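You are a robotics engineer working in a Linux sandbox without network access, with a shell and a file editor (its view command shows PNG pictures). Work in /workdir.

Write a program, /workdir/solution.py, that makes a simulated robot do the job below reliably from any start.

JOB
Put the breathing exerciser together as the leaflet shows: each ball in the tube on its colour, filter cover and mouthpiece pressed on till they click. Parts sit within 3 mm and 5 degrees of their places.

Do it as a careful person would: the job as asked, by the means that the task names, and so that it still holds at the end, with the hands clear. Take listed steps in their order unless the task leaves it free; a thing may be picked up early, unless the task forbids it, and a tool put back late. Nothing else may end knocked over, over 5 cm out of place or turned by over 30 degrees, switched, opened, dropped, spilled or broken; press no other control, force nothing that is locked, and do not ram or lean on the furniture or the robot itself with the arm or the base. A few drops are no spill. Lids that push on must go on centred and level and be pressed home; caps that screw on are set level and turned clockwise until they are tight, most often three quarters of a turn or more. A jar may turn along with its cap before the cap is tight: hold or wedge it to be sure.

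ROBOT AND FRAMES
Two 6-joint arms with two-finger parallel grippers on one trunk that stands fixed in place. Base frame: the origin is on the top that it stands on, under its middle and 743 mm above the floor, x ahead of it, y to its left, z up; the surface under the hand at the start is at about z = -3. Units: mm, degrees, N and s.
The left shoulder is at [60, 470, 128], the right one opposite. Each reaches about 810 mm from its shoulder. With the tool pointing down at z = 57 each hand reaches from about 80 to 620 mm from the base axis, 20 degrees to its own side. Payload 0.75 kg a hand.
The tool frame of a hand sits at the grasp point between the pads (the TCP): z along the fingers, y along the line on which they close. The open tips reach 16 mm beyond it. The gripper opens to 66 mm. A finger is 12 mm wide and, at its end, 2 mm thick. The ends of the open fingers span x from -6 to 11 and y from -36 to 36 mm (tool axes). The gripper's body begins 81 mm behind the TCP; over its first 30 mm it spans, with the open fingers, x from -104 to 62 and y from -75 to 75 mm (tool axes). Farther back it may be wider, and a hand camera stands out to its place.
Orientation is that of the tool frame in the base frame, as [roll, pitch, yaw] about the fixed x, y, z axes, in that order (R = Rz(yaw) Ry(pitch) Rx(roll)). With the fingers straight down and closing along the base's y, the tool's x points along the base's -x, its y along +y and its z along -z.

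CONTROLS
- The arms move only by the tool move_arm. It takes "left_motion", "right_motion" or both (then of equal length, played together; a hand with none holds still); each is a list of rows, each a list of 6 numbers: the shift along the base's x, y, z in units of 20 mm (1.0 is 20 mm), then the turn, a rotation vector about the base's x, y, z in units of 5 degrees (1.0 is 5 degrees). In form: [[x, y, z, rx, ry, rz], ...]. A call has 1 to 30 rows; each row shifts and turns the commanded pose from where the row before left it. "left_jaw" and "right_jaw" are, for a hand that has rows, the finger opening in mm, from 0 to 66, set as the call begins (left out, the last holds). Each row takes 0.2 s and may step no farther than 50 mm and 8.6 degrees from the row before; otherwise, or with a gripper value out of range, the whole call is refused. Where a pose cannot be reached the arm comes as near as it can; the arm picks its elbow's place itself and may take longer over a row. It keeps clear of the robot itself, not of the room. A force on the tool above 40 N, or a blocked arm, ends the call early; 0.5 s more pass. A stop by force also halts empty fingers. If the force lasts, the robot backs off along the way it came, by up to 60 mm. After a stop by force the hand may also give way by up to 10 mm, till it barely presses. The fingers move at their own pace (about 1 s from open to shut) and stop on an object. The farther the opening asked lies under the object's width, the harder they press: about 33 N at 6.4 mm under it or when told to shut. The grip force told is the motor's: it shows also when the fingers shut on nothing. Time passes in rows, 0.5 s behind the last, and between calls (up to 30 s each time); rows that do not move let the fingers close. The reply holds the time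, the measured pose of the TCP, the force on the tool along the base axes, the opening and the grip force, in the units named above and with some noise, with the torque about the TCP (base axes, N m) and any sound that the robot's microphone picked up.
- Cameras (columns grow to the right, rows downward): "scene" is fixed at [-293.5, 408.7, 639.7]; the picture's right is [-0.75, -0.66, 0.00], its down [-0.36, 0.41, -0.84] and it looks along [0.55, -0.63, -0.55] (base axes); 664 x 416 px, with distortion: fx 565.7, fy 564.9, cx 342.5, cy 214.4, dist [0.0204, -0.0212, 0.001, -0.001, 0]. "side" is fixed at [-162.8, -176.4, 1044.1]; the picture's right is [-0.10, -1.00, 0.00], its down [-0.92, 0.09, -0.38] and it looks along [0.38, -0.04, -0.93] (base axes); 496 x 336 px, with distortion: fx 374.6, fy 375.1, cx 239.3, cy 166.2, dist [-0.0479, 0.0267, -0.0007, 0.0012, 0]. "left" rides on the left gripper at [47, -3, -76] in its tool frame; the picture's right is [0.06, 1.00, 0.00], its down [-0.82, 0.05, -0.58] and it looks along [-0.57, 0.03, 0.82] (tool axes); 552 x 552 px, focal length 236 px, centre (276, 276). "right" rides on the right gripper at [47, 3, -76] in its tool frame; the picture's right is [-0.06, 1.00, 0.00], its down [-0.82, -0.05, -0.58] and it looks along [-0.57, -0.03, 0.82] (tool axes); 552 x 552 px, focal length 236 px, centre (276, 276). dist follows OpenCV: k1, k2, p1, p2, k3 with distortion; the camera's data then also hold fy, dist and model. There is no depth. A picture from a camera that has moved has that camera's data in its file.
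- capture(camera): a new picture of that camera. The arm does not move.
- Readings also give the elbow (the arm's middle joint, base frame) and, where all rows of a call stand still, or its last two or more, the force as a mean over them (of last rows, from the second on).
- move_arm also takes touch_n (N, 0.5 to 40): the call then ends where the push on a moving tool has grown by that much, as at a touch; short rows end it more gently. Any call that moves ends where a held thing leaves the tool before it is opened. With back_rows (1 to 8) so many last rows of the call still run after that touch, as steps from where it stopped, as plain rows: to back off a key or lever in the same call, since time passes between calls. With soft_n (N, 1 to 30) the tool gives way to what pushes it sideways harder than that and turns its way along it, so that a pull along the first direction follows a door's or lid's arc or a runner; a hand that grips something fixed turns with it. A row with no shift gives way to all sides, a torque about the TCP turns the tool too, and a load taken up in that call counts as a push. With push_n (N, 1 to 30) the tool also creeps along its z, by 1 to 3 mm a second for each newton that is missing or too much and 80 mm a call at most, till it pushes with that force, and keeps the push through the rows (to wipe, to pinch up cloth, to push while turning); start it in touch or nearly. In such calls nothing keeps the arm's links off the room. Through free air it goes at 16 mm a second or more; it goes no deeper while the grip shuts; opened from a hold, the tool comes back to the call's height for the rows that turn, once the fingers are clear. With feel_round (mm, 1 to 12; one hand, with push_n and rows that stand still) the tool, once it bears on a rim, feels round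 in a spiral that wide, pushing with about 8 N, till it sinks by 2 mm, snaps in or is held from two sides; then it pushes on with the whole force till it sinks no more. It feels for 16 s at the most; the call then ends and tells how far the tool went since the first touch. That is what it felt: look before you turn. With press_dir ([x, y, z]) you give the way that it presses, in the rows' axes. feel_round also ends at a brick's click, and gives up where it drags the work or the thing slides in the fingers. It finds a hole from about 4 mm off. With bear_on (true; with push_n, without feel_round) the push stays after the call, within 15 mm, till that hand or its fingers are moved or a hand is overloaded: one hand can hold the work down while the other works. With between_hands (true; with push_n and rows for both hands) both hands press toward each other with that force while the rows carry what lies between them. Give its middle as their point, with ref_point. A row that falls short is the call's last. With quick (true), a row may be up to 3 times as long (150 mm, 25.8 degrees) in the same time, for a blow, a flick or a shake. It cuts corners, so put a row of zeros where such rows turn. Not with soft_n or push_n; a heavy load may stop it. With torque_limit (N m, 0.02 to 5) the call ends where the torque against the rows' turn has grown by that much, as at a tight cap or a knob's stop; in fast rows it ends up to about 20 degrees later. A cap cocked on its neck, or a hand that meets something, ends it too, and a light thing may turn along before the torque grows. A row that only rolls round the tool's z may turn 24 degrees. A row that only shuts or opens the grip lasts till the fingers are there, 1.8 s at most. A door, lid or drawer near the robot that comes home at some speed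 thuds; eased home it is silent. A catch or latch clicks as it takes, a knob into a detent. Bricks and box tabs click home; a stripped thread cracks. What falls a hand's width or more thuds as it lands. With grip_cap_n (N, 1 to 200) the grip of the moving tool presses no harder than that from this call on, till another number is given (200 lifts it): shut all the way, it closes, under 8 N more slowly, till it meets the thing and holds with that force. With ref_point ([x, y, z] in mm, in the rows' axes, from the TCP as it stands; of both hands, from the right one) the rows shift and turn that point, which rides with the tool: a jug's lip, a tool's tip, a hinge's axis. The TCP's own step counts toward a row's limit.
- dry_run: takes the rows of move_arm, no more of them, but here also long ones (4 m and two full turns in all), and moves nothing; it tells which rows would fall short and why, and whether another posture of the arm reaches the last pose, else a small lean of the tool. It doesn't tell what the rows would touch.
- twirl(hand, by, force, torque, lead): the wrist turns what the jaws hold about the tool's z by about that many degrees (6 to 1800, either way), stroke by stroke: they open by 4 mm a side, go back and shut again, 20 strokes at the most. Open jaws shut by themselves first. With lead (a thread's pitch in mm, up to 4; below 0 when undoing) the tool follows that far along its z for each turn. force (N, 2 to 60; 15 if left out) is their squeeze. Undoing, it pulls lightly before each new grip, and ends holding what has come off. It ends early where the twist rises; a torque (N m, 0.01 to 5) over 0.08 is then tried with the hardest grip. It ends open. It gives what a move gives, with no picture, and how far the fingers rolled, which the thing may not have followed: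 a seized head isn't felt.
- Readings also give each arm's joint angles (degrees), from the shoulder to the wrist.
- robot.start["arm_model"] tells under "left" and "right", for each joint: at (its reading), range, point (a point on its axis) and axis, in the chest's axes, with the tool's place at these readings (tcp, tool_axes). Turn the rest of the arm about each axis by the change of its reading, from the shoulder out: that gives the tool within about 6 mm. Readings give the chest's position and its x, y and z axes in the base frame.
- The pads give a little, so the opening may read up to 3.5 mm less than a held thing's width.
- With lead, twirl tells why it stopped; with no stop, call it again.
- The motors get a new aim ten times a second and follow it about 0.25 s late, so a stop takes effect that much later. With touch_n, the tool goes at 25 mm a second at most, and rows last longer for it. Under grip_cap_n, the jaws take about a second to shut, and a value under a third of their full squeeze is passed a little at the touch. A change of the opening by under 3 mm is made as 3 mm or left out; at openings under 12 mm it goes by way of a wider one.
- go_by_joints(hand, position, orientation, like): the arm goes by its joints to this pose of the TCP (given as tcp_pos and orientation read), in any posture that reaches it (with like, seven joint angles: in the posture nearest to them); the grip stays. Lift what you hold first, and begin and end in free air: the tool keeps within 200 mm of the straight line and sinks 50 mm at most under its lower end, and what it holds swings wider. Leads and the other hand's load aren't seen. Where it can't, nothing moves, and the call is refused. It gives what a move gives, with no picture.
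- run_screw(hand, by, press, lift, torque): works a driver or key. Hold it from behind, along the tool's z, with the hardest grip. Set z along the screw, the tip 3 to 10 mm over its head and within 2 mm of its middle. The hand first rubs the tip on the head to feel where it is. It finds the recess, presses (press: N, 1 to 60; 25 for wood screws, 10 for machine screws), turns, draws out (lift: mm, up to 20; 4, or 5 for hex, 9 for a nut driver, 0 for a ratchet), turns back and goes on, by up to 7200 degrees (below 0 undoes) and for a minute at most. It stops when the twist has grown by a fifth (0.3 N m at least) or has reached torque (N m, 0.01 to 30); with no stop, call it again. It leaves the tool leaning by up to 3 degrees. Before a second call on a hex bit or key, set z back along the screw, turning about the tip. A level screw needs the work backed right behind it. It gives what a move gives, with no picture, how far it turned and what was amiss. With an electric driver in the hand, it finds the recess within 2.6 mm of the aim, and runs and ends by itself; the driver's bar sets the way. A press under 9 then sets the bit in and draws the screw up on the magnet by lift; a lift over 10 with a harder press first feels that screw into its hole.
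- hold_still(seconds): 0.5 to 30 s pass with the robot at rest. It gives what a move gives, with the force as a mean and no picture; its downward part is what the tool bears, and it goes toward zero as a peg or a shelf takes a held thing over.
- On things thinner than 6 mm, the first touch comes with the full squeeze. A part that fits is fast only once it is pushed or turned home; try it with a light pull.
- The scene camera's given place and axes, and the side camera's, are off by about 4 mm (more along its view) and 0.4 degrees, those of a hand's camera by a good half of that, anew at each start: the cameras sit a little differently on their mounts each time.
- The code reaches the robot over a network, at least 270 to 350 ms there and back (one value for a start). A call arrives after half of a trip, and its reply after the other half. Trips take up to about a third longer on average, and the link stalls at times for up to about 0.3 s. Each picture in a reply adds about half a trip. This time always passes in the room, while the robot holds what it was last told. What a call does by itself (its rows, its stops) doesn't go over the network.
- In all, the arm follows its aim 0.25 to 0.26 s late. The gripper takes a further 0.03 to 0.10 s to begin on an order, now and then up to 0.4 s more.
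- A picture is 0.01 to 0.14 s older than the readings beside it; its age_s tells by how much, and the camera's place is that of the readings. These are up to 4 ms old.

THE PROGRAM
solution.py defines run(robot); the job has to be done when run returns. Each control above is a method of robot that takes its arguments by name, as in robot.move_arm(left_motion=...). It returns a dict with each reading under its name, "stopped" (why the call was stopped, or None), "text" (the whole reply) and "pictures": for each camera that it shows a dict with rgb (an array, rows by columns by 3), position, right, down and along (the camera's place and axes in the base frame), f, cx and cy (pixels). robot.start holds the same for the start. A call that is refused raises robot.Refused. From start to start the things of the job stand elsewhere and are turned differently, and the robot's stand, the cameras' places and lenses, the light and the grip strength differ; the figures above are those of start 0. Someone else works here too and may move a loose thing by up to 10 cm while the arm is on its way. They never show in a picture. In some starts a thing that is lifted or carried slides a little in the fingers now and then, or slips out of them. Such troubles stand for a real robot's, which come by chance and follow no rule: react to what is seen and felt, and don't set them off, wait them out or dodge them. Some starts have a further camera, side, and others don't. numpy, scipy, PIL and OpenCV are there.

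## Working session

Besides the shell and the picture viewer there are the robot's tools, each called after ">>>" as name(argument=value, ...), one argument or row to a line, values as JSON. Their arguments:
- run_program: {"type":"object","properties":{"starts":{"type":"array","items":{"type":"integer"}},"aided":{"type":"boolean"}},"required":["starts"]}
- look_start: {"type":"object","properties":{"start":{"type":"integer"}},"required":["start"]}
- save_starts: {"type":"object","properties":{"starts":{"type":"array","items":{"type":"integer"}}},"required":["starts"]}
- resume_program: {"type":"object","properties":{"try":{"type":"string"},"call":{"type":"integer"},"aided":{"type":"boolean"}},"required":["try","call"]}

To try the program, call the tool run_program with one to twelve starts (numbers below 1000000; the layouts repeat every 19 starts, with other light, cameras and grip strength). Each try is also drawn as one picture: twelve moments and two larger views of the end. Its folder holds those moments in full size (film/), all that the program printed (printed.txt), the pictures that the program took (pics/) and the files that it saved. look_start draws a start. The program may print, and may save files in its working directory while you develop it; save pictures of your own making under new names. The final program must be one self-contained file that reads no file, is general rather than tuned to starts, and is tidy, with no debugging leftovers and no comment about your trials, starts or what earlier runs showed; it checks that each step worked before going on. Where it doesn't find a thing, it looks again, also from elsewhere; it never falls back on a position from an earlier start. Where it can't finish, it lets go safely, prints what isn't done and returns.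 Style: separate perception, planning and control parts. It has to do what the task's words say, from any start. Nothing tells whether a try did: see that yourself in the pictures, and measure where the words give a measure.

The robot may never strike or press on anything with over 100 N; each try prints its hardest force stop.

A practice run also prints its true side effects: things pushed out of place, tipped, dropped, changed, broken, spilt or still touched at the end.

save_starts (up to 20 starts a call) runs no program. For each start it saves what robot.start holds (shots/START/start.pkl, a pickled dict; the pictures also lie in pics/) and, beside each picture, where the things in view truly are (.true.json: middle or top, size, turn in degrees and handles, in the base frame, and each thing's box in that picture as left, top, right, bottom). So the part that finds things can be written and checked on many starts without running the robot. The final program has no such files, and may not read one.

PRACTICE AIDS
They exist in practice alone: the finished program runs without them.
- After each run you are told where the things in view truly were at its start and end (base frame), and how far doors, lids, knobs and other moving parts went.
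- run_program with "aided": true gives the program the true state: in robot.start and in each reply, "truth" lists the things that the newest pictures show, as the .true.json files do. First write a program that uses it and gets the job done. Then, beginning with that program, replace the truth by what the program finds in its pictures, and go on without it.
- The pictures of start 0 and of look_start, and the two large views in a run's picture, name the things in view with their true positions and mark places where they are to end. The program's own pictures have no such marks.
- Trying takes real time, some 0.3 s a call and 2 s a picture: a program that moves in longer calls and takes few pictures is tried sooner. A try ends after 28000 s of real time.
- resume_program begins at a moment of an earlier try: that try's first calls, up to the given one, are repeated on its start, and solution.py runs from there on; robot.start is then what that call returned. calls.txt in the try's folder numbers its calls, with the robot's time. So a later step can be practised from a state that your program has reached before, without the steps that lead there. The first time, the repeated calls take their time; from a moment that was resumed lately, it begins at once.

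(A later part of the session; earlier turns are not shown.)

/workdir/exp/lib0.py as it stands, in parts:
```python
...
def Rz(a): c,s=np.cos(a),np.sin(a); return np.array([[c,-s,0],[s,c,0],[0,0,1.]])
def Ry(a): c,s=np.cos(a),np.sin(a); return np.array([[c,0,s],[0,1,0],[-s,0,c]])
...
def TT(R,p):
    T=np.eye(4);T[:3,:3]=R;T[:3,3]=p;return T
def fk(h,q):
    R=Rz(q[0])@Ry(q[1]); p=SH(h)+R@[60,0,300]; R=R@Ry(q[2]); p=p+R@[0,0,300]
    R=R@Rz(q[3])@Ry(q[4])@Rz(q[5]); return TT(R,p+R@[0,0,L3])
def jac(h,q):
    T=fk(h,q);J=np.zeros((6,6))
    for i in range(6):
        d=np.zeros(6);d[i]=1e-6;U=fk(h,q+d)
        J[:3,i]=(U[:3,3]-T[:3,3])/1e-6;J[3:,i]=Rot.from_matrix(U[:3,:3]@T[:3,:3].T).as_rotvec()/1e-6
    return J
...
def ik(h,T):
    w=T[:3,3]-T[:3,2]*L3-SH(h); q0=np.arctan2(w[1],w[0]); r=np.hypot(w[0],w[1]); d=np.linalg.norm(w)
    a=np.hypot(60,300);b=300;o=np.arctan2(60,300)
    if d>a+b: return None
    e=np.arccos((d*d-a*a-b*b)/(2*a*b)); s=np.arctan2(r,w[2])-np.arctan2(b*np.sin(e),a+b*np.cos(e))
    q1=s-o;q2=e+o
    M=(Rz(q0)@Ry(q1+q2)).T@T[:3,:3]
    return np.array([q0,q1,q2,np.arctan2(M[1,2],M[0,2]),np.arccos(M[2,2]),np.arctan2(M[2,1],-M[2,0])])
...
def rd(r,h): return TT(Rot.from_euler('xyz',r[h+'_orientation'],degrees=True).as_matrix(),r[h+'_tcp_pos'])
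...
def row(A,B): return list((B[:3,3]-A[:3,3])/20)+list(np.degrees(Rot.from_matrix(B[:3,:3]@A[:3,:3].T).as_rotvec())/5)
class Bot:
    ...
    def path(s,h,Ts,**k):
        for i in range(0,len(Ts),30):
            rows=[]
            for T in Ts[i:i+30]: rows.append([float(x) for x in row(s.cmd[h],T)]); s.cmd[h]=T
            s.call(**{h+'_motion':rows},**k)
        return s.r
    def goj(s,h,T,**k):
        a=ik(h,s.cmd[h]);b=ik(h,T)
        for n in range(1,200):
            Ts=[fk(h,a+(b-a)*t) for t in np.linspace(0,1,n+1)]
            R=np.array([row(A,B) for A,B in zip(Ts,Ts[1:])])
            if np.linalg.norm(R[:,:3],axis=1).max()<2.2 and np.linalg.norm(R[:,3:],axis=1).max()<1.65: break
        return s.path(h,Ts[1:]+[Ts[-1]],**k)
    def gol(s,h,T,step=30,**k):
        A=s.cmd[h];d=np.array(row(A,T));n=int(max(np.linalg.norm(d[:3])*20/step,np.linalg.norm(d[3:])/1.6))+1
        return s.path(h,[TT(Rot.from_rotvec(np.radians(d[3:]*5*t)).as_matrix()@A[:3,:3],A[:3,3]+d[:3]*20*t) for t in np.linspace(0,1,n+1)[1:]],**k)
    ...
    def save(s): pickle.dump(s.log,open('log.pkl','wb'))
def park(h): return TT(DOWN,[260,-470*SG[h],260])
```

View /workdir/tmp/c.png

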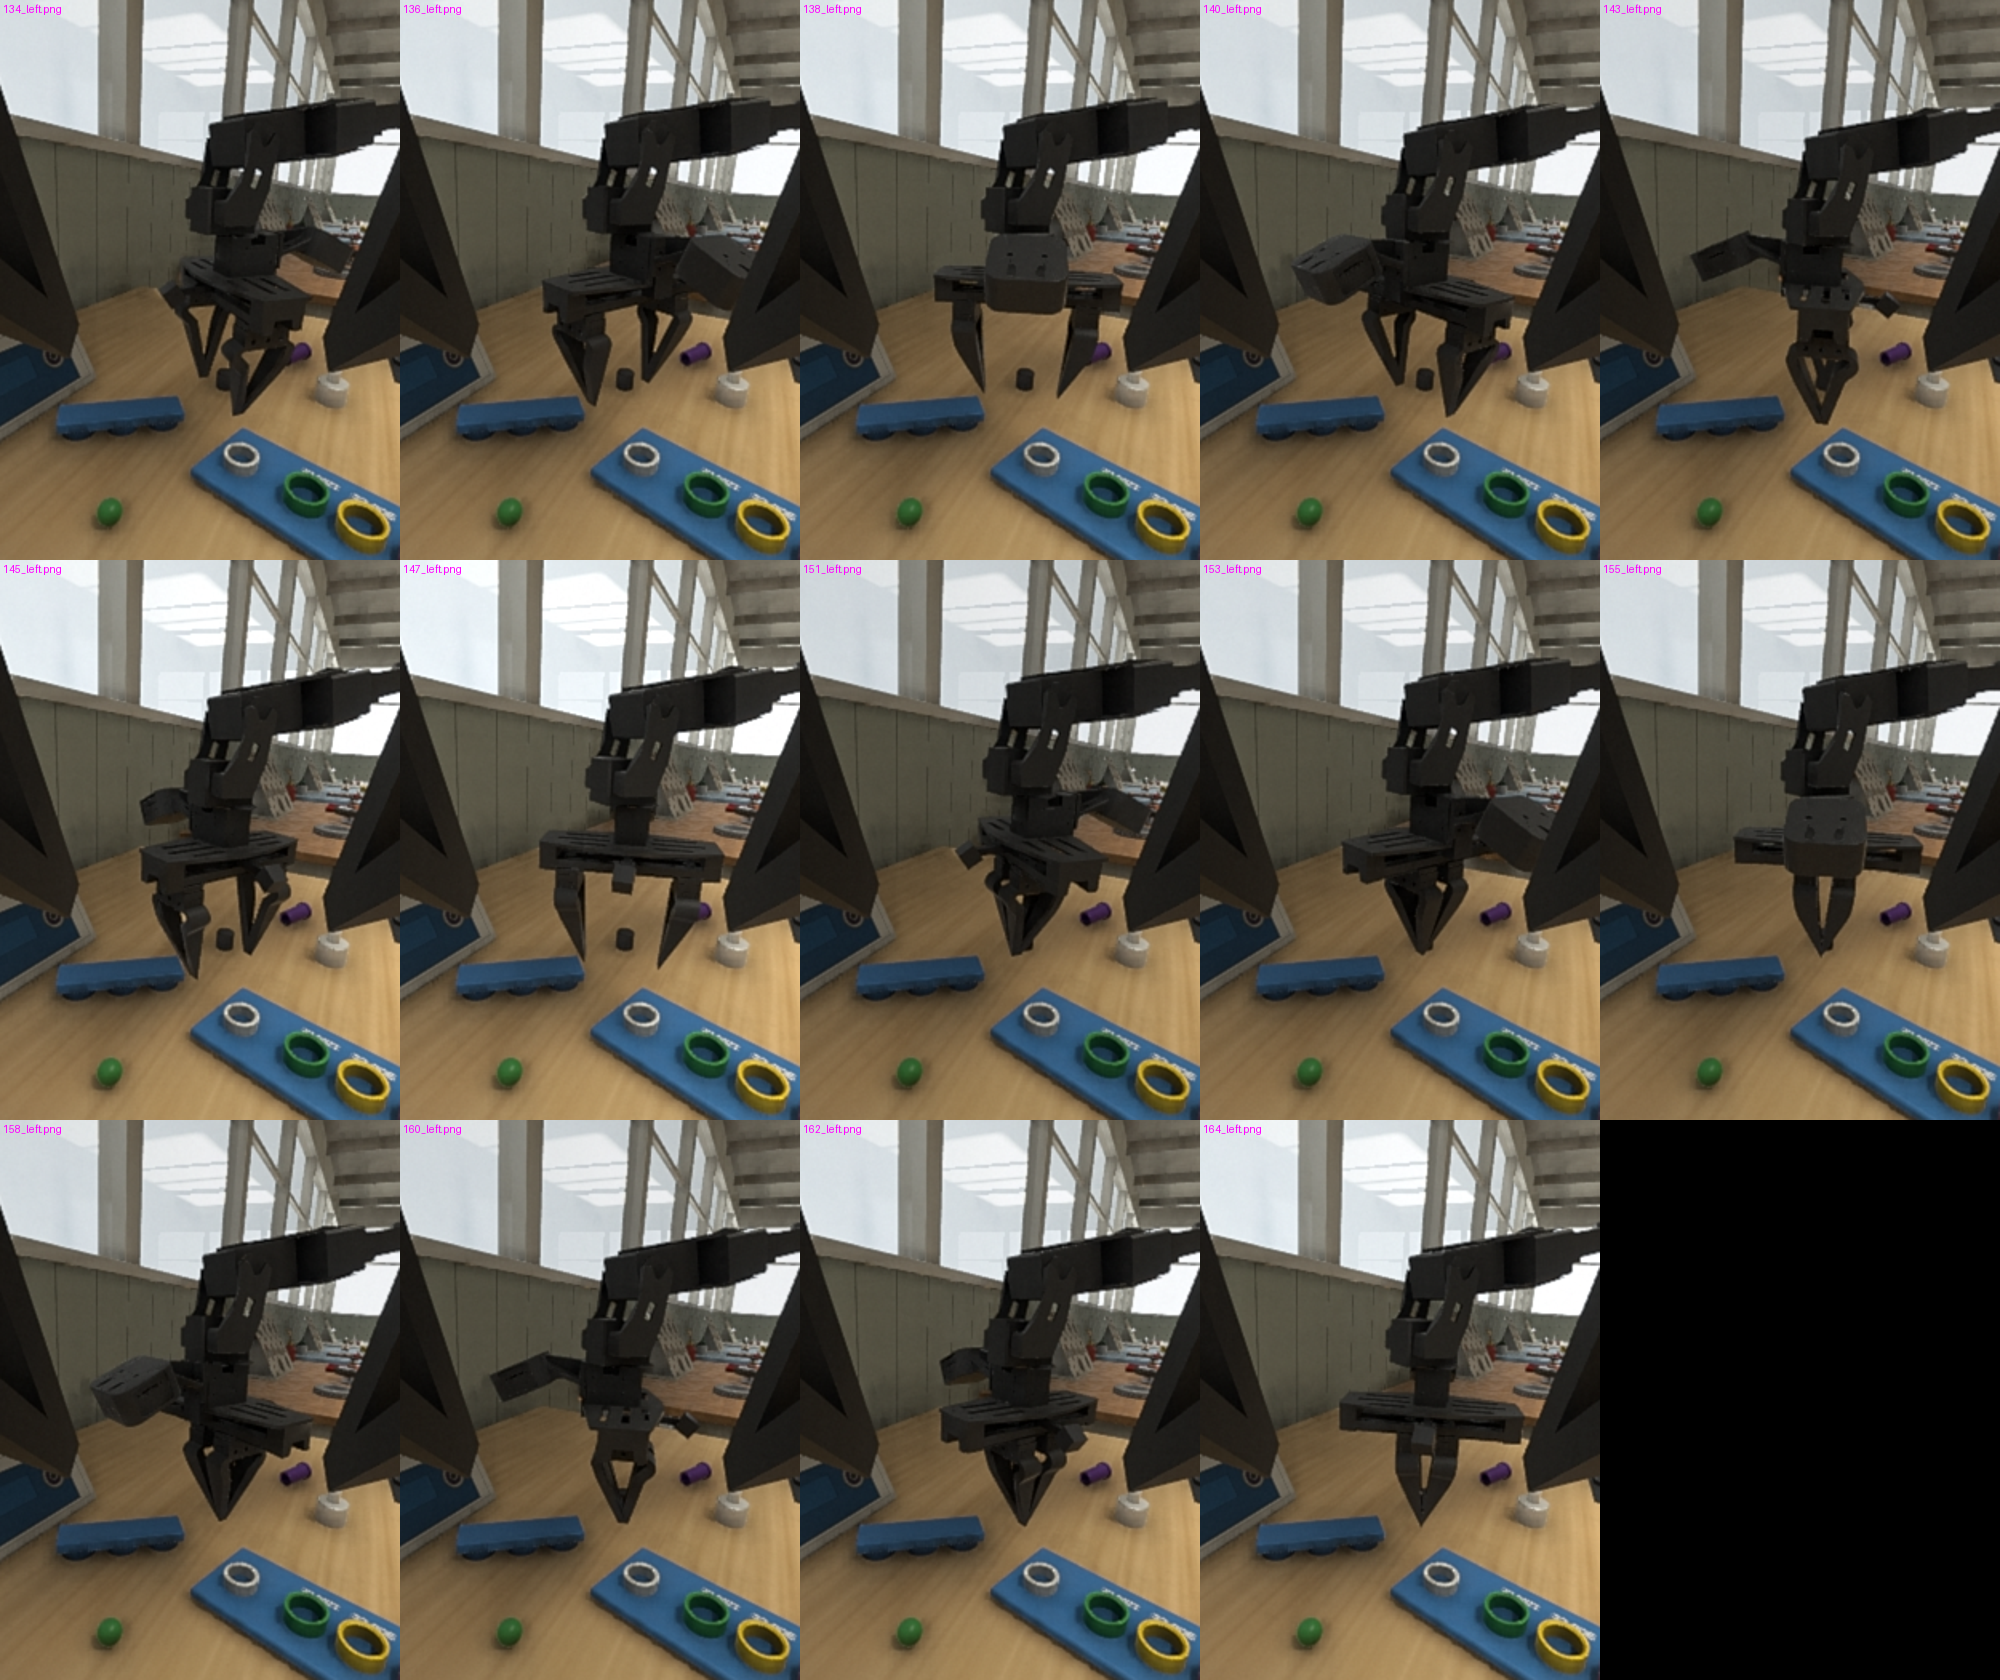

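```bash
cd /workdir; cat > exp/e3.py <<'EOF'
def tool(az,tilt,roll,p): return TT(Rz(np.radians(az))@Ry(np.radians(180-tilt))@Rz(np.radians(roll)),p)
np.set_printoptions(suppress=True,linewidth=200,precision=2)
def run(robot):
    b=Bot(robot);h='right'
    b.goj('left',park('left'))
    A=tool(40,10,20,[330,-260,130]);B=tool(-10,30,-60,[450,-480,220])
    def show(tag):
        qc=ik(h,b.cmd[h]);T=rd(b.r,h);q=ik(h,T);J=jac(h,q);J[:3]/=1000
        print(tag,b.r['t'],np.degrees(q-q0),'err',np.degrees(q-qc),(T-A)[:3,3],b.r[h+'_wrist_force'],J.T@np.r_[b.r[h+'_wrist_force'],b.r[h+'_moment']])
    q0=ik(h,A)
    for i in range(4):
        b.goj(h,B);b.goj(h,A);show('rep')
    for d in list(np.arange(1,9)*.2)+list(1.6-np.arange(1,17)*.2)+list(-1.6+np.arange(1,9)*.2):
        b.path(h,[fk(h,q0+np.radians(d))]);show('%.1f'%d)
    for sg in (1,-1):
        for seq in ([0],[0,0,0,0],[-1.2,.9,-.6,.3,0],[-1,-1,.75,.75,-.5,-.5,.3,.3,0],[-.8,-.8,.7,.7,-.6,-.6,.5,.5,-.4,-.4,.3,.3,-.2,-.2,0]):
            b.path(h,[fk(h,q0+np.radians(d*sg)) for d in (1,2,2)])
            b.path(h,[fk(h,q0+np.radians(d*sg)) for d in [1,0]+seq]);show('dither%d'%len(seq))
    b.r=robot.hold_still(seconds=10);show('hold')
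    b.path(h,[A],right_jaw=0);show('shut')
    D=A.copy();D[2,3]=40;b.gol(h,D);show('low')
    D=A.copy();D[2,3]=-10;b.gol(h,D,step=3,touch_n=5);show('touch');print(b.r['text'])
    b.path(h,[b.cmd[h]]*2);show('still')
    for i in range(8):
        D=b.cmd[h].copy();D[2,3]-=2;b.path(h,[D]*3);show('press')
    for i in range(12):
        D=b.cmd[h].copy();D[2,3]+=2;b.path(h,[D]*3);show('back')
    b.path(h,[b.cmd[h]]*15,push_n=15);show('push');print(b.r['text'])
    b.path(h,[b.cmd[h]]*2);show('still')
    D=b.cmd[h].copy();D[2,3]+=50;b.gol(h,D);show('up')
    b.save()
EOF
cat exp/lib0.py exp/e3.py > solution.py
```

```text
(no output)
```

>>> run_program(
  starts=[18],
  aided=true,
)

```text
start 18: the program ran to its end; ended at 148 s after 89 calls; force stops 1, the hardest at 54 N; side effects: none; picture: runs/005_start18/film.png
truly, at the start (base frame, mm): exerciser base middle [187.0, -12.0, 8.0], turned -131.0 degrees; clear tube middle [232.0, 314.0, 45.0], turned 107.0 degrees; red ball middle [472.0, -3.0, 5.0], turned -58.0 degrees; clear tube middle [354.0, 418.0, 45.0], turned 158.0 degrees; yellow ball middle [376.0, 282.0, 13.0], turned -59.0 degrees; clear tube middle [604.0, 320.0, 45.0], turned -15.0 degrees; green ball middle [537.0, 285.0, 5.0], turned -46.0 degrees; top bridge middle [521.0, -309.0, 6.0], turned 37.0 degrees; filter middle [343.0, 48.0, 7.0], turned 116.0 degrees; filter cover middle [359.0, -11.0, 17.0], turned 53.0 degrees; mouthpiece middle [376.0, -220.0, 9.0], turned 167.0 degrees; drying board middle [408.0, 247.0, 6.0], turned -88.0 degrees; exerciser leaflet middle [642.0, 16.0, 128.0], turned -87.0 degrees; pot of basil middle [619.0, 556.0, 120.0], turned -75.0 degrees
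truly, at the end (base frame, mm): exerciser base middle [187.0, -12.0, 8.0], turned -131.0 degrees; clear tube middle [232.0, 314.0, 45.0], turned 107.0 degrees; red ball middle [472.0, -3.0, 5.0], turned -58.0 degrees; clear tube middle [354.0, 418.0, 45.0], turned 158.0 degrees; yellow ball middle [376.0, 282.0, 13.0], turned -59.0 degrees; clear tube middle [604.0, 320.0, 45.0], turned -15.0 degrees; green ball middle [537.0, 285.0, 5.0], turned -46.0 degrees; top bridge middle [521.0, -309.0, 6.0], turned 37.0 degrees; filter middle [343.0, 48.0, 7.0], turned 116.0 degrees; filter cover middle [359.0, -11.0, 17.0], turned 53.0 degrees; mouthpiece middle [376.0, -220.0, 9.0], turned 167.0 degrees; drying board middle [408.0, 247.0, 6.0], turned -88.0 degrees; exerciser leaflet middle [642.0, 16.0, 128.0], turned -87.0 degrees; pot of basil middle [619.0, 556.0, 120.0], turned -75.0 degrees
-0.2, -4.3] [0.05 1.34 1.17 0.06 0.1  0.04]
back 134.6 [ -0.17  10.78  11.85   1.62 -22.75  -1.98] err [-0.17 -5.73 -0.36  1.29  5.98 -1.53] [  -5.5   -1.8 -110.1] [-0.6, -0.2, -4.9] [0.06 1.5  1.27 0.03 0.08 0.01]
back 136.0 [ -0.16  10.43  11.81   1.55 -22.44  -1.92] err [-0.16 -5.77 -0.32  1.23  5.88 -1.48] [  -5.5   -1.9 -108. ] [-0.3, 0.4, -4.4] [ 0.13  1.32  0.96  0.07 -0.01  0.04]
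back 137.4 [ -0.17  10.36  11.64   1.47 -21.98  -1.84] err [-0.17 -5.52 -0.41  1.16  5.94 -1.42] [  -5.6   -2.2 -107.1] [-0.1, 0.1, -4.8] [ 0.02  1.42  1.04  0.03 -0.02  0.03]
back 138.8 [ -0.12   9.99  11.61   1.43 -21.68  -1.85] err [-0.12 -5.57 -0.35  1.12  5.84 -1.43] [  -5.9   -2.1 -105. ] [-0.5, 0.7, -4.3] [ 0.21  1.26  0.91  0.15 -0.03  0.08]
back 140.3 [ -0.21   9.79  11.39   1.59 -21.29  -2.06] err [-0.21 -5.46 -0.47  1.3   5.82 -1.65] [  -5.4   -1.9 -103.1] [0.1, -1.0, -4.6] [-0.3   1.42  1.22 -0.08  0.08  0.02]
back 141.7 [ -0.19   9.5   11.28   1.57 -20.88  -2.02] err [-0.19 -5.44 -0.5   1.28  5.83 -1.62] [  -5.5   -1.9 -101.1] [0.5, 0.3, -4.0] [-0.03  1.14  0.66 -0.   -0.12  0.01]
push 145.5 [ -0.14  12.83  11.27   1.46 -25.23  -1.63] err [-0.14 -2.11 -0.51  1.17  1.48 -1.23] [   1.6    3.1 -118.1] [-10.7, -7.7, 19.0] [ 0.23 -4.71  0.91  0.03  2.17 -0.03]
t: 145.5
left_tcp_pos: [261.8, 472.9, 265.1]
left_orientation: [-179.5, 0.4, 179.9]
left_wrist_force: [-1.1, -0.2, -1.1]
left_mean force: [-1.16, -0.51, -1.26]
left_moment: [0.06, -0.11, 0.0]
left_finger_gap: 65.9
left_grasp_force: 0.1
left_joint angles: [-1.3, -29.5, 0.0, 110.6, 0.5, 98.5, -1.3]
left_elbow: [-35.9, 468.1, 418.0]
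right_tcp_pos: [331.6, -256.9, 11.9]
right_orientation: [175.6, 10.3, -160.2]
right_wrist_force: [-10.7, -7.7, 19.0]
right_mean force: [-6.76, -5.24, 13.34]
right_moment: [-0.2, 0.25, 0.04]
right_finger_gap: 0.4
right_grasp_force: 1.2
right_joint angles: [37.4, 6.6, 0.0, 128.2, 2.0, 34.1, 15.6]
right_elbow: [134.1, -413.0, 419.0]
right joints allow a turn about the tool's z of: [160.0, -190.0]
chest position: [0.1, 0.1, 128.1]
chest axes: [[1.0, 0.0, 0.0002], [0.0, 1.0, -0.0002], [-0.0002, 0.0002, 1.0]]
stops so far: 1, the hardest at 54 N
still 146.7 [ -0.14  12.83  11.27   1.46 -25.23  -1.63] err [-0.14 -2.11 -0.51  1.17  1.48 -1.23] [   1.6    3.1 -118.1] [-9.2, -7.6, 20.0] [-0.08 -5.2   0.14 -0.03  1.88 -0.01]
up 147.9 [ -0.24   7.88   8.32   1.27 -16.32  -1.24] err [-0.24 -0.04 -0.28  1.14  0.19 -1.04] [  0.2   1.8 -80.5] [-0.3, -0.6, -2.6] [-0.12  0.81  0.81  0.02  0.08  0.03]
```

```bash
cd /workdir; grep -v -E "^(left|chest)" runs/005_start18/printed.txt
```

```text
rep 8.3 [-0.33 -0.8  -0.25  0.78  0.13 -0.83] err [-0.33 -0.8  -0.25  0.78  0.13 -0.83] [0.4 0.8 6.1] [-0.2, -1.1, 0.8] [-0.22 -0.45 -0.18 -0.17 -0.04 -0.05]
rep 13.1 [-0.79 -1.17 -0.28  0.96  0.41 -1.38] err [-0.79 -1.17 -0.28  0.96  0.41 -1.38] [ 1.1 -1.5  8.3] [0.3, 0.0, 1.5] [-0.05 -0.68 -0.72 -0.05 -0.27 -0.02]
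rep 17.9 [-1.11 -1.31 -0.13  1.    0.32 -1.72] err [-1.11 -1.31 -0.13  1.    0.32 -1.72] [ 1.8 -3.2  8.4] [0.1, -0.3, 1.8] [-0.1  -0.79 -0.72 -0.11 -0.23 -0.02]
rep 22.7 [-0.82 -1.04 -0.57  1.01  0.68 -1.53] err [-0.82 -1.04 -0.57  1.01  0.68 -1.53] [ 1.6 -1.1  9. ] [1.6, 0.2, 1.7] [-0.28 -0.63 -1.02 -0.1  -0.4   0.  ]
0.2 23.8 [-0.35 -0.77 -0.44  0.91  0.77 -0.68] err [-0.55 -0.97 -0.64  0.71  0.57 -0.88] [-0.7  0.3  6.6] [0.6, 0.2, 1.5] [-0.07 -0.7  -0.84  0.   -0.36  0.  ]
0.4 24.8 [-0.35 -0.77  0.05  1.4   0.75 -0.7 ] err [-0.75 -1.17 -0.35  1.    0.35 -1.1 ] [-3.6  0.   3.9] [0.8, -0.5, 1.8] [-0.26 -0.7  -0.76 -0.21 -0.22 -0.05]
0.6 25.8 [-0.15 -0.61  0.18  1.46  1.06 -0.49] err [-0.75 -1.21 -0.42  0.86  0.46 -1.09] [-5.8  0.   2.1] [-0.1, 0.1, 1.7] [ 0.05 -0.72 -0.67  0.02 -0.19 -0.01]
0.8 26.8 [ 0.22 -0.39  0.31  1.46  1.2  -0.1 ] err [-0.58 -1.19 -0.49  0.66  0.4  -0.9 ] [-8.1  1.   0. ] [0.8, 0.0, 1.7] [-0.19 -0.71 -0.86 -0.12 -0.32  0.01]
1.0 27.8 [ 0.33 -0.16  0.51  1.91  1.47  0.04] err [-0.67 -1.16 -0.49  0.91  0.47 -0.96] [-10.9   1.4  -2.5] [1.3, 0.1, 0.4] [-0.25 -0.27 -0.59 -0.1  -0.36 -0.  ]
1.2 28.8 [0.58 0.05 0.76 1.89 1.72 0.43] err [-0.62 -1.15 -0.44  0.69  0.52 -0.77] [-13.5   1.1  -5.2] [1.0, -0.3, 1.2] [-0.3  -0.5  -0.65 -0.14 -0.25  0.01]
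1.4 29.8 [0.73 0.08 1.13 2.28 1.81 0.62] err [-0.67 -1.32 -0.27  0.88  0.41 -0.78] [-16.6   1.3  -7.3] [1.1, 0.6, 1.1] [-0.06 -0.48 -0.82 -0.1  -0.38 -0.03]
1.6 30.8 [0.89 0.31 1.33 2.27 2.   0.71] err [-0.71 -1.29 -0.27  0.67  0.4  -0.89] [-18.6   0.9  -9.8] [1.0, -0.3, 1.3] [-0.3  -0.56 -0.71 -0.16 -0.28  0.  ]
1.4 31.8 [1.02 0.37 1.36 2.33 2.1  0.83] err [-0.38 -1.03 -0.04  0.93  0.7  -0.57] [-19.6   1.3 -10.3] [-0.2, -1.6, 0.6] [-0.39 -0.35  0.02 -0.15  0.05  0.03]
1.2 32.8 [0.88 0.42 1.35 2.03 2.   0.22] err [-0.32 -0.78  0.15  0.83  0.8  -0.98] [-18.2   0.2 -10.5] [1.2, 2.0, 1.4] [ 0.22 -0.31 -0.93  0.24 -0.29  0.04]
1.0 33.8 [ 0.54  0.43  1.19  1.98  1.98 -0.01] err [-0.46 -0.57  0.19  0.98  0.98 -1.01] [-16.1  -0.8  -9.7] [-2.5, -1.3, -2.5] [ 0.22  0.75  1.52  0.03  0.51 -0.04]
0.8 34.8 [ 0.35  0.41  1.13  1.86  1.9  -0.35] err [-0.45 -0.39  0.33  1.06  1.1  -1.15] [-14.7  -1.6  -9.3] [-0.9, -1.7, -2.1] [-0.29  0.79  1.26 -0.12  0.47  0.05]
0.6 35.8 [-0.09  0.41  1.03  1.78  1.63 -0.77] err [-0.69 -0.19  0.43  1.18  1.03 -1.37] [-11.8  -2.9  -8.7] [-0.1, -0.2, -1.9] [-0.02  0.77  0.78 -0.1   0.23 -0.01]
0.4 36.8 [-0.08  0.19  0.92  1.32  1.27 -0.77] err [-0.48 -0.21  0.52  0.92  0.87 -1.17] [-9.5 -2.8 -6.7] [0.6, 1.0, -3.1] [0.14 1.21 0.79 0.1  0.05 0.01]
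0.2 37.9 [-0.33  0.11  0.63  1.24  1.26 -1.1 ] err [-0.53 -0.09  0.43  1.04  1.06 -1.3 ] [-7.2 -3.2 -4.7] [0.6, 0.1, -3.3] [-0.06  1.22  0.97 -0.1   0.1  -0.04]
0.0 38.9 [-0.64  0.03  0.23  1.31  1.12 -1.47] err [-0.64  0.03  0.23  1.31  1.12 -1.47] [-4.1 -2.9 -2. ] [0.5, 0.1, -3.5] [-0.08  1.26  1.03 -0.08  0.09 -0.  ]
-0.2 39.9 [-0.62 -0.22  0.17  0.75  0.76 -1.42] err [-0.42 -0.02  0.37  0.95  0.96 -1.22] [-1.9 -3.2  0. ] [0.9, -0.1, -2.4] [-0.17  0.99  0.73 -0.07  0.13 -0.03]
-0.4 40.9 [-0.96 -0.33 -0.22  0.79  0.76 -1.89] err [-0.56  0.07  0.18  1.19  1.16 -1.49] [ 0.9 -3.5  2.8] [-0.3, 0.2, -3.0] [ 0.17  1.16  1.12 -0.01  0.26 -0.05]
-0.6 42.0 [-0.97 -0.7  -0.16  0.23  0.16 -1.58] err [-0.37 -0.1   0.44  0.83  0.76 -0.98] [ 3.3 -3.9  5. ] [0.8, 0.1, -3.0] [-0.14  1.22  0.93 -0.03  0.16  0.01]
-0.8 43.0 [-1.28 -0.76 -0.37  0.36  0.21 -2.06] err [-0.48  0.04  0.43  1.16  1.01 -1.26] [ 4.9 -4.5  6.5] [-0.1, 0.4, -3.0] [ 0.14  1.16  1.04  0.    0.21 -0.02]
-1.0 44.0 [-1.53 -1.19 -0.53  0.34 -0.2  -2.35] err [-0.53 -0.19  0.47  1.34  0.8  -1.35] [ 7.6 -4.5 10.3] [1.0, 0.5, -0.9] [-0.1   0.5   0.14 -0.02 -0.01  0.03]
-1.2 45.0 [-1.53 -1.25 -0.92  0.04 -0.4  -2.34] err [-0.33 -0.05  0.28  1.24  0.8  -1.14] [10.3 -3.7 13. ] [-0.9, -0.4, -3.4] [0.03 1.12 1.34 0.06 0.28 0.04]
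-1.4 46.0 [-1.77 -1.33 -0.99 -0.22 -0.5  -2.46] err [-0.37  0.07  0.41  1.18  0.9  -1.06] [12.1 -5.1 13.9] [-0.5, 0.5, -2.7] [0.19 1.01 0.99 0.16 0.21 0.05]
-1.6 47.0 [-1.95 -1.52 -1.1  -0.53 -0.72 -2.71] err [-0.35  0.08  0.5   1.07  0.88 -1.11] [14.3 -6.  15.9] [0.7, -0.8, -3.2] [-0.39  1.29  1.2  -0.13  0.3   0.03]
-1.4 48.0 [-1.91 -1.52 -1.12 -0.54 -0.7  -2.66] err [-0.51 -0.12  0.28  0.86  0.7  -1.26] [14.2 -5.8 16. ] [1.6, 1.2, -0.5] [ 0.    0.39 -0.23 -0.02 -0.18  0.  ]
-1.2 49.0 [-1.84 -1.47 -1.17 -0.33 -0.66 -2.6 ] err [-0.64 -0.27  0.03  0.87  0.54 -1.4 ] [13.7 -4.9 15.9] [0.7, 1.0, -1.6] [ 0.19  0.44  0.06  0.03 -0.29 -0.06]
-1.0 49.9 [-1.52 -1.54 -1.07 -0.18 -0.64 -2.26] err [-0.52 -0.54 -0.07  0.82  0.36 -1.26] [11.8 -3.3 15.8] [4.7, 1.3, 1.1] [-0.55 -0.29 -1.66 -0.31 -0.92 -0.06]
-0.8 50.9 [-1.54 -1.48 -1.15  0.21 -0.13 -1.95] err [-0.74 -0.68 -0.35  1.01  0.67 -1.15] [10.1 -3.2 15.5] [0.7, 0.3, -0.5] [-0.04  0.03 -0.21 -0.07 -0.28 -0.03]
-0.6 51.9 [-1.36 -1.5  -0.94  0.44 -0.09 -1.68] err [-0.76 -0.9  -0.34  1.04  0.51 -1.08] [ 8.1 -2.5 14.4] [1.4, 1.4, 1.4] [ 0.11 -0.65 -1.23  0.01 -0.64 -0.02]
-0.4 52.9 [-0.93 -1.52 -0.66  0.4  -0.07 -1.12] err [-0.53 -1.12 -0.26  0.8   0.33 -0.72] [ 5.4 -1.4 12.9] [1.5, 0.6, 2.5] [-0.18 -0.88 -1.31 -0.04 -0.45  0.03]
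-0.2 53.9 [-0.95 -1.31 -0.63  0.91  0.18 -1.26] err [-0.75 -1.11 -0.43  1.11  0.38 -1.06] [ 3.8 -0.8 11.3] [1.0, 0.2, 2.3] [-0.12 -0.87 -1.11 -0.13 -0.37 -0.04]
0.0 54.9 [-0.75 -1.3  -0.38  0.86  0.45 -1.2 ] err [-0.75 -1.3  -0.38  0.86  0.45 -1.2 ] [ 1.4 -1.3  9.6] [0.4, -0.5, 1.3] [-0.23 -0.63 -0.61 -0.1  -0.24  0.01]
dither1 57.7 [-0.45 -0.16  0.54  1.36  0.87 -1.32] err [-0.45 -0.16  0.54  1.36  0.87 -1.32] [-5.5 -2.4 -2.4] [0.1, 0.1, -2.4] [-0.    0.96  0.85  0.06  0.2   0.02]
dither4 61.1 [-0.13 -0.27  0.18  1.05  0.98 -0.87] err [-0.13 -0.27  0.18  1.05  0.98 -0.87] [-4.9 -0.7  0.1] [1.4, 1.2, -1.9] [ 0.05  0.81  0.2  -0.02 -0.14 -0.02]
dither5 64.7 [-0.44 -0.81 -0.1   1.08  0.66 -1.25] err [-0.44 -0.81 -0.1   1.08  0.66 -1.25] [-1.8 -0.6  5. ] [1.5, 1.2, 1.4] [-0.02 -0.3  -0.85  0.09 -0.26  0.04]
dither9 69.1 [-0.42 -0.59  0.41  1.13  0.54 -1.03] err [-0.42 -0.59  0.41  1.13  0.54 -1.03] [-3.7 -1.7  1. ] [-1.6, -0.1, -1.5] [0.27 0.41 0.78 0.18 0.22 0.04]
dither15 74.7 [-0.39 -0.48 -0.05  0.84  0.98 -1.14] err [-0.39 -0.48 -0.05  0.84  0.98 -1.14] [-2.6 -1.7  2.6] [2.0, 2.0, -0.2] [ 0.17  0.24 -0.62 -0.02 -0.38 -0.06]
dither1 77.5 [-0.73 -0.99 -0.49  0.95  0.36 -1.52] err [-0.73 -0.99 -0.49  0.95  0.36 -1.52] [ 1.9 -0.4  8.5] [0.8, 0.8, 0.7] [ 0.07 -0.36 -0.69 -0.02 -0.38 -0.03]
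dither4 80.9 [-0.6  -1.07 -0.55  0.7   0.54 -1.26] err [-0.6  -1.07 -0.55  0.7   0.54 -1.26] [ 1.6 -0.6  9.1] [1.3, 0.3, 0.7] [-0.17 -0.41 -0.77 -0.16 -0.45 -0.04]
dither5 84.5 [-0.33 -0.67  0.14  0.88  0.63 -0.72] err [-0.33 -0.67  0.14  0.88  0.63 -0.72] [-2.7 -1.2  2.9] [-0.5, 0.3, -1.2] [ 0.15  0.32  0.36  0.05 -0.    0.02]
dither9 89.0 [-0.58 -0.61  0.19  0.82  0.55 -0.94] err [-0.58 -0.61  0.19  0.82  0.55 -0.94] [-1.7 -2.5  2.3] [-1.1, 0.0, -2.0] [ 0.26  0.52  0.74  0.02  0.09 -0.05]
dither15 94.6 [-0.49 -0.85 -0.01  0.93  0.73 -0.82] err [-0.49 -0.85 -0.01  0.93  0.73 -0.82] [-1.9 -1.6  4.7] [0.3, 1.0, 0.0] [ 0.22  0.04 -0.21  0.12 -0.13 -0.01]
hold 105.4 [-0.43 -0.83 -0.03  0.81  0.77 -0.7 ] err [-0.43 -0.83 -0.03  0.81  0.77 -0.7 ] [-1.9 -1.6  4.7] [-0.8, -0.6, -0.8] [-0.    0.18  0.47  0.04  0.14  0.02]
shut 107.2 [-0.47 -0.85 -0.01  0.92  0.73 -0.79] err [-0.47 -0.85 -0.01  0.92  0.73 -0.79] [-2.  -1.5  4.7] [-0.2, 0.5, 0.1] [ 0.19 -0.02 -0.07  0.05 -0.02 -0.02]
low 108.8 [ -0.51   7.04   9.5    1.52 -17.23  -1.55] err [-0.51 -1.89  0.28  1.38  0.93 -1.32] [ -1.9  -1.2 -80.6] [1.2, 0.9, 2.4] [ 0.02 -0.78 -1.07 -0.02 -0.23 -0.03]
STOPPED stopped in row 15 (right hand): the force on the tool changed by as much as was asked; the commanded pose now lies on the row's line, as far along as the tool got
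touch 112.6 [ -0.45  12.29  12.     1.8  -25.07  -1.79] err [-0.45 -3.9  -0.13  1.48  3.25 -1.35] [  -1.4   -0.6 -118.2] [1.7, 0.9, 1.4] [-0.17 -0.87 -1.3   0.07 -0.6   0.07]
t: 112.6
right_tcp_pos: [328.6, -260.6, 11.8]
right_orientation: [175.5, 9.9, -160.6]
right_wrist_force: [1.7, 0.9, 1.4]
right_moment: [0.16, -0.1, -0.06]
right_finger_gap: 0.0
right_grasp_force: 25.7
right_joint angles: [37.2, 6.1, 0.0, 128.9, 2.3, 34.3, 15.6]
right_elbow: [131.9, -415.2, 420.0]
right joints allow a turn about the tool's z of: [160.0, -190.0]
stopped in row 15 (right hand): the force on the tool changed by as much as was asked; the commanded pose now lies on the row's line, as far along as the tool got
still 113.8 [ -0.45  12.29  12.     1.8  -25.07  -1.79] err [-0.45 -3.9  -0.13  1.48  3.25 -1.35] [  -1.4   -0.6 -118.2] [2.7, 2.6, -0.1] [ 0.1  -0.54 -1.64  0.1  -0.87  0.03]
press 115.2 [ -0.45  12.28  12.     1.8  -25.05  -1.79] err [-0.45 -4.24 -0.21  1.47  3.67 -1.34] [  -1.4   -0.6 -118.1] [2.1, 1.7, 2.4] [-0.   -0.99 -1.56  0.06 -0.48  0.03]
press 116.6 [ -0.45  12.28  12.     1.8  -25.05  -1.79] err [-0.45 -4.56 -0.29  1.46  4.07 -1.33] [  -1.4   -0.6 -118.1] [-0.4, -0.6, 6.0] [-0.1  -1.68 -0.94  0.05  0.19  0.04]
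press 118.0 [ -0.43  12.25  12.07   1.75 -25.2   -1.74] err [-0.43 -4.91 -0.29  1.4   4.32 -1.26] [  -1.4   -0.6 -118.2] [-3.1, -2.1, 14.9] [ 0.09 -4.21 -1.77  0.08  0.6   0.02]
press 119.5 [ -0.44  12.22  12.14   1.81 -25.32  -2.11] err [-0.44 -5.27 -0.3   1.45  4.61 -1.62] [  -1.4   -0.6 -118.2] [-7.2, -5.6, 18.9] [ 0.   -5.23 -0.85  0.03  1.22  0.01]
press 120.9 [ -0.44  12.22  12.14   1.81 -25.32  -2.11] err [-0.44 -5.6  -0.37  1.44  5.01 -1.61] [  -1.4   -0.6 -118.2] [-9.6, -6.4, 23.8] [ 0.33 -6.37 -0.85  0.1   1.76 -0.03]
press 122.3 [ -0.44  12.23  12.15   1.81 -25.34  -2.11] err [-0.44 -5.92 -0.43  1.43  5.38 -1.6 ] [  -1.4   -0.6 -118.3] [-8.9, -6.6, 24.9] [ 0.11 -6.68 -1.18  0.07  1.74 -0.  ]
press 123.7 [ -0.45  12.22  12.16   1.84 -25.34  -2.24] err [-0.45 -6.26 -0.48  1.45  5.78 -1.71] [  -1.5   -0.6 -118.3] [-13.0, -9.7, 33.5] [ 0.18 -8.86 -1.08  0.07  2.57 -0.03]
STOPPED stopped in row 2 (right hand): the force on the tool passed its limit at 54 N (the readings are from after the stop); the commanded pose is now the measured one
press 124.8 [  0.01  12.16  12.1    1.78 -25.54  -1.95] err [ 0.01 -6.66 -0.61  1.37  5.99 -1.41] [  -2.1    2.2 -117.5] [-0.4, 1.1, 0.2] [ 0.33 -0.25 -0.33  0.19 -0.21  0.06]
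back 126.2 [ -0.17  12.18  12.11   1.73 -25.35  -1.98] err [-0.17 -6.31 -0.53  1.34  5.78 -1.45] [  -2.     0.8 -117.8] [0.9, 0.4, -1.3] [-0.11  0.19 -0.21  0.03 -0.28  0.04]
back 127.6 [ -0.21  12.14  12.08   1.76 -24.88  -2.  ] err [-0.21 -6.01 -0.49  1.38  5.85 -1.49] [  -3.    -0.1 -117.8] [0.2, 0.9, -1.9] [ 0.16  0.33 -0.04  0.12 -0.3   0.04]
back 129.1 [ -0.18  11.86  12.1    1.52 -24.35  -1.86] err [-0.18 -5.96 -0.41  1.15  5.97 -1.36] [  -3.9   -1.1 -116.5] [0.0, 1.0, -3.3] [ 0.21  0.87  0.4   0.15 -0.18  0.06]
back 130.5 [ -0.16  11.67  12.1    1.55 -24.08  -1.85] err [-0.16 -5.82 -0.34  1.19  5.85 -1.37] [  -4.5   -1.3 -115.6] [1.1, 0.2, -3.6] [-0.2   0.92  0.32 -0.05 -0.25  0.02]
back 131.8 [ -0.16  11.31  12.12   1.58 -23.63  -1.86] err [-0.16 -5.86 -0.25  1.23  5.89 -1.39] [  -5.3   -1.8 -113.8] [0.7, 0.3, -3.6] [-0.06  0.96  0.43 -0.04 -0.19 -0.01]
back 133.2 [ -0.23  11.02  12.07   1.62 -23.29  -2.05] err [-0.23 -5.82 -0.22  1.28  5.83 -1.59] [  -5.3   -2.2 -112.1] [-0.7, -0.2, -4.3] [0.05 1.34 1.17 0.06 0.1  0.04]
back 134.6 [ -0.17  10.78  11.85   1.62 -22.75  -1.98] err [-0.17 -5.73 -0.36  1.29  5.98 -1.53] [  -5.5   -1.8 -110.1] [-0.6, -0.2, -4.9] [0.06 1.5  1.27 0.03 0.08 0.01]
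back 136.0 [ -0.16  10.43  11.81   1.55 -22.44  -1.92] err [-0.16 -5.77 -0.32  1.23  5.88 -1.48] [  -5.5   -1.9 -108. ] [-0.3, 0.4, -4.4] [ 0.13  1.32  0.96  0.07 -0.01  0.04]
back 137.4 [ -0.17  10.36  11.64   1.47 -21.98  -1.84] err [-0.17 -5.52 -0.41  1.16  5.94 -1.42] [  -5.6   -2.2 -107.1] [-0.1, 0.1, -4.8] [ 0.02  1.42  1.04  0.03 -0.02  0.03]
back 138.8 [ -0.12   9.99  11.61   1.43 -21.68  -1.85] err [-0.12 -5.57 -0.35  1.12  5.84 -1.43] [  -5.9   -2.1 -105. ] [-0.5, 0.7, -4.3] [ 0.21  1.26  0.91  0.15 -0.03  0.08]
back 140.3 [ -0.21   9.79  11.39   1.59 -21.29  -2.06] err [-0.21 -5.46 -0.47  1.3   5.82 -1.65] [  -5.4   -1.9 -103.1] [0.1, -1.0, -4.6] [-0.3   1.42  1.22 -0.08  0.08  0.02]
back 141.7 [ -0.19   9.5   11.28   1.57 -20.88  -2.02] err [-0.19 -5.44 -0.5   1.28  5.83 -1.62] [  -5.5   -1.9 -101.1] [0.5, 0.3, -4.0] [-0.03  1.14  0.66 -0.   -0.12  0.01]
push 145.5 [ -0.14  12.83  11.27   1.46 -25.23  -1.63] err [-0.14 -2.11 -0.51  1.17  1.48 -1.23] [   1.6    3.1 -118.1] [-10.7, -7.7, 19.0] [ 0.23 -4.71  0.91  0.03  2.17 -0.03]
t: 145.5
right_tcp_pos: [331.6, -256.9, 11.9]
right_orientation: [175.6, 10.3, -160.2]
right_wrist_force: [-10.7, -7.7, 19.0]
right_mean force: [-6.76, -5.24, 13.34]
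right_moment: [-0.2, 0.25, 0.04]
right_finger_gap: 0.4
right_grasp_force: 1.2
right_joint angles: [37.4, 6.6, 0.0, 128.2, 2.0, 34.1, 15.6]
right_elbow: [134.1, -413.0, 419.0]
right joints allow a turn about the tool's z of: [160.0, -190.0]
stops so far: 1, the hardest at 54 N
still 146.7 [ -0.14  12.83  11.27   1.46 -25.23  -1.63] err [-0.14 -2.11 -0.51  1.17  1.48 -1.23] [   1.6    3.1 -118.1] [-9.2, -7.6, 20.0] [-0.08 -5.2   0.14 -0.03  1.88 -0.01]
up 147.9 [ -0.24   7.88   8.32   1.27 -16.32  -1.24] err [-0.24 -0.04 -0.28  1.14  0.19 -1.04] [  0.2   1.8 -80.5] [-0.3, -0.6, -2.6] [-0.12  0.81  0.81  0.02  0.08  0.03]
```

```bash
cd /workdir; cat > exp/e4.py <<'EOF'
def tool(az,tilt,roll,p): return TT(Rz(np.radians(az))@Ry(np.radians(180-tilt))@Rz(np.radians(roll)),p)
np.set_printoptions(suppress=True,linewidth=200,precision=2)
def run(robot):
    b=Bot(robot);h='right'
    b.goj('left',park('left'))
    A=tool(0,10,0,[530,-470,130]);b.goj(h,A)
    def at(x,y,z): return TT(A[:3,:3],A[:3,3]+[x,y,z])
    def test(tag,calls,n=8,**k):
        o=[]
        for i in range(n):
            for c in calls: b.path(h,[at(*p) for p in c],**k)
            o.append(np.r_[(rd(b.r,h)-A)[:3,3],np.array(row(A,rd(b.r,h))[3:])*5])
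        o=np.array(o);print(tag,'mean',o.mean(0),'sd',o.std(0),'y',o[:,1],b.r['t'])
    test('zero',[[(0,0,0)]],4)
    test('tiny',[[(0,0,0.02),(0,0,0)]])
    test('0.3',[[(0,0,0.3)],[(0,0,0)]])
    test('2',[[(0,0,2)],[(0,0,0)]])
    test('20',[[(0,0,20)],[(0,0,0)]])
    test('20+still',[[(0,0,20)],[(0,0,0)]*3])
    test('20 in 10',[[(0,0,20)],[(0,0,z) for z in range(18,-1,-2)]])
    test('20 touch',[[(0,0,20)],[(0,0,0)]],touch_n=20)
    test('20 soft',[[(0,0,20)],[(0,0,0)]],soft_n=30)
    test('20 quick',[[(0,0,20)],[(0,0,0)]],quick=True)
    test('100',[[(0,0,45),(0,0,90)],[(0,0,45),(0,0,0)]])
    test('100,2',[[(0,0,45),(0,0,90)],[(0,0,45),(0,0,2)],[(0,0,0)]])
    test('100+2',[[(0,0,45),(0,0,90)],[(0,0,45),(0,0,2),(0,0,0)]])
    test('y+',[[(0,6,0)],[(0,0,0)]])
    test('y-',[[(0,-6,0)],[(0,0,0)]])
    b.save()
EOF
cat exp/lib0.py exp/e4.py > solution.py
```

```text
(no output)
```

>>> run_program(
  starts=[18],
)

```text
start 18: the program ran to its end; ended at 276 s after 230 calls; force stops 0; side effects: none; picture: runs/006_start18/film.png
truly, at the start (base frame, mm): exerciser base middle [187.0, -12.0, 8.0], turned -131.0 degrees; clear tube middle [232.0, 314.0, 45.0], turned 107.0 degrees; red ball middle [472.0, -3.0, 5.0], turned -58.0 degrees; clear tube middle [354.0, 418.0, 45.0], turned 158.0 degrees; yellow ball middle [376.0, 282.0, 13.0], turned -59.0 degrees; clear tube middle [604.0, 320.0, 45.0], turned -15.0 degrees; green ball middle [537.0, 285.0, 5.0], turned -46.0 degrees; top bridge middle [521.0, -309.0, 6.0], turned 37.0 degrees; filter middle [343.0, 48.0, 7.0], turned 116.0 degrees; filter cover middle [359.0, -11.0, 17.0], turned 53.0 degrees; mouthpiece middle [376.0, -220.0, 9.0], turned 167.0 degrees; drying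 board middle [408.0, 247.0, 6.0], turned -88.0 degrees; exerciser leaflet middle [642.0, 16.0, 128.0], turned -87.0 degrees; pot of basil middle [619.0, 556.0, 120.0], turned -75.0 degrees
truly, at the end (base frame, mm): exerciser base middle [187.0, -12.0, 8.0], turned -131.0 degrees; clear tube middle [232.0, 314.0, 45.0], turned 107.0 degrees; red ball middle [472.0, -3.0, 5.0], turned -58.0 degrees; clear tube middle [354.0, 418.0, 45.0], turned 158.0 degrees; yellow ball middle [376.0, 282.0, 13.0], turned -59.0 degrees; clear tube middle [604.0, 320.0, 45.0], turned -15.0 degrees; green ball middle [537.0, 285.0, 5.0], turned -46.0 degrees; top bridge middle [521.0, -309.0, 6.0], turned 37.0 degrees; filter middle [343.0, 48.0, 7.0], turned 116.0 degrees; filter cover middle [359.0, -11.0, 17.0], turned 53.0 degrees; mouthpiece middle [376.0, -220.0, 9.0], turned 167.0 degrees; drying board middle [408.0, 247.0, 6.0], turned -88.0 degrees; pot of basil middle [619.0, 556.0, 120.0], turned -75.0 degrees
zero mean [-1.8  -2.3  -2.5   1.09  1.1  -0.02] sd [0. 0. 0. 0. 0. 0.] y [-2.3 -2.3 -2.3 -2.3] 9.7
tiny mean [-1.8  -2.3  -2.49  1.09  1.1  -0.02] sd [0.   0.   0.03 0.   0.   0.  ] y [-2.3 -2.3 -2.3 -2.3 -2.3 -2.3 -2.3 -2.3] 19.4
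0.3 mean [-1.73 -2.14 -2.9   1.09  1.   -0.02] sd [0.07 0.05 0.   0.   0.   0.  ] y [-2.2 -2.2 -2.2 -2.1 -2.1 -2.1 -2.1 -2.1] 35.7
2 mean [-1.59 -1.58 -3.09  1.09  0.9   0.01] sd [0.17 0.11 0.06 0.   0.05 0.04] y [-1.7 -1.7 -1.6 -1.6 -1.6 -1.6 -1.4 -1.4] 51.6
20 mean [-0.81 -1.44  2.91  1.08  0.2   0.09] sd [0.86 0.1  1.28 0.   0.17 0.  ] y [-1.5 -1.4 -1.3 -1.5 -1.5 -1.4 -1.3 -1.6] 67.7
20+still mean [-1.57 -1.24  2.14  1.11  0.3   0.15] sd [0.62 0.14 0.84 0.04 0.12 0.04] y [-1.4 -1.4 -1.1 -1.4 -1.2 -1.2 -1.  -1.2] 87.0
20 in 10 mean [-1.04 -1.05  3.82  1.18  0.06  0.11] sd [0.37 0.17 0.83 0.   0.07 0.  ] y [-1.1 -1.2 -1.1 -1.3 -1.  -1.  -1.  -0.7] 117.6
20 touch mean [-1.34 -0.42  3.15  1.18  0.12  0.11] sd [0.5  0.1  0.59 0.   0.12 0.  ] y [-0.3 -0.5 -0.4 -0.6 -0.5 -0.4 -0.3 -0.4] 143.3
20 soft mean [-0.79 -0.56  3.79  1.18  0.01  0.11] sd [0.23 0.09 0.39 0.   0.03 0.  ] y [-0.5 -0.5 -0.7 -0.7 -0.5 -0.5 -0.6 -0.5] 159.4
20 quick mean [-0.54  0.12  4.31  1.18 -0.04  0.2 ] sd [0.59 0.33 0.8  0.   0.12 0.03] y [-0.6 -0.2  0.4  0.4  0.4  0.2  0.1  0.3] 175.6
100 mean [-0.05 -0.12  5.99  1.18 -0.19  0.11] sd [0.91 0.49 1.05 0.   0.09 0.11] y [ 0.5  0.4  0.3  0.2 -0.7 -0.7 -0.4 -0.6] 194.9
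100,2 mean [-0.2  -0.69  5.59  1.16 -0.26  0.01] sd [0.7  0.29 1.02 0.04 0.07 0.09] y [-0.5 -0.7 -0.4 -0.7 -1.1 -1.2 -0.5 -0.4] 222.4
100+2 mean [-0.96 -0.7   5.42  1.17 -0.28  0.05] sd [0.96 0.12 0.86 0.03 0.04 0.1 ] y [-0.8 -0.7 -0.8 -0.7 -0.7 -0.7 -0.8 -0.4] 243.2
y+ mean [-0.85  1.56  4.29  1.18 -0.17  0.21] sd [0.31 0.52 0.73 0.   0.07 0.  ] y [1.4 2.3 1.4 0.5 2.  2.  1.4 1.5] 259.3
y- mean [-1.23 -1.39  3.28  1.18 -0.1   0.21] sd [0.1  0.37 0.08 0.   0.   0.  ] y [-1.2 -1.8 -1.  -0.8 -1.6 -1.2 -1.6 -1.9] 275.4
```

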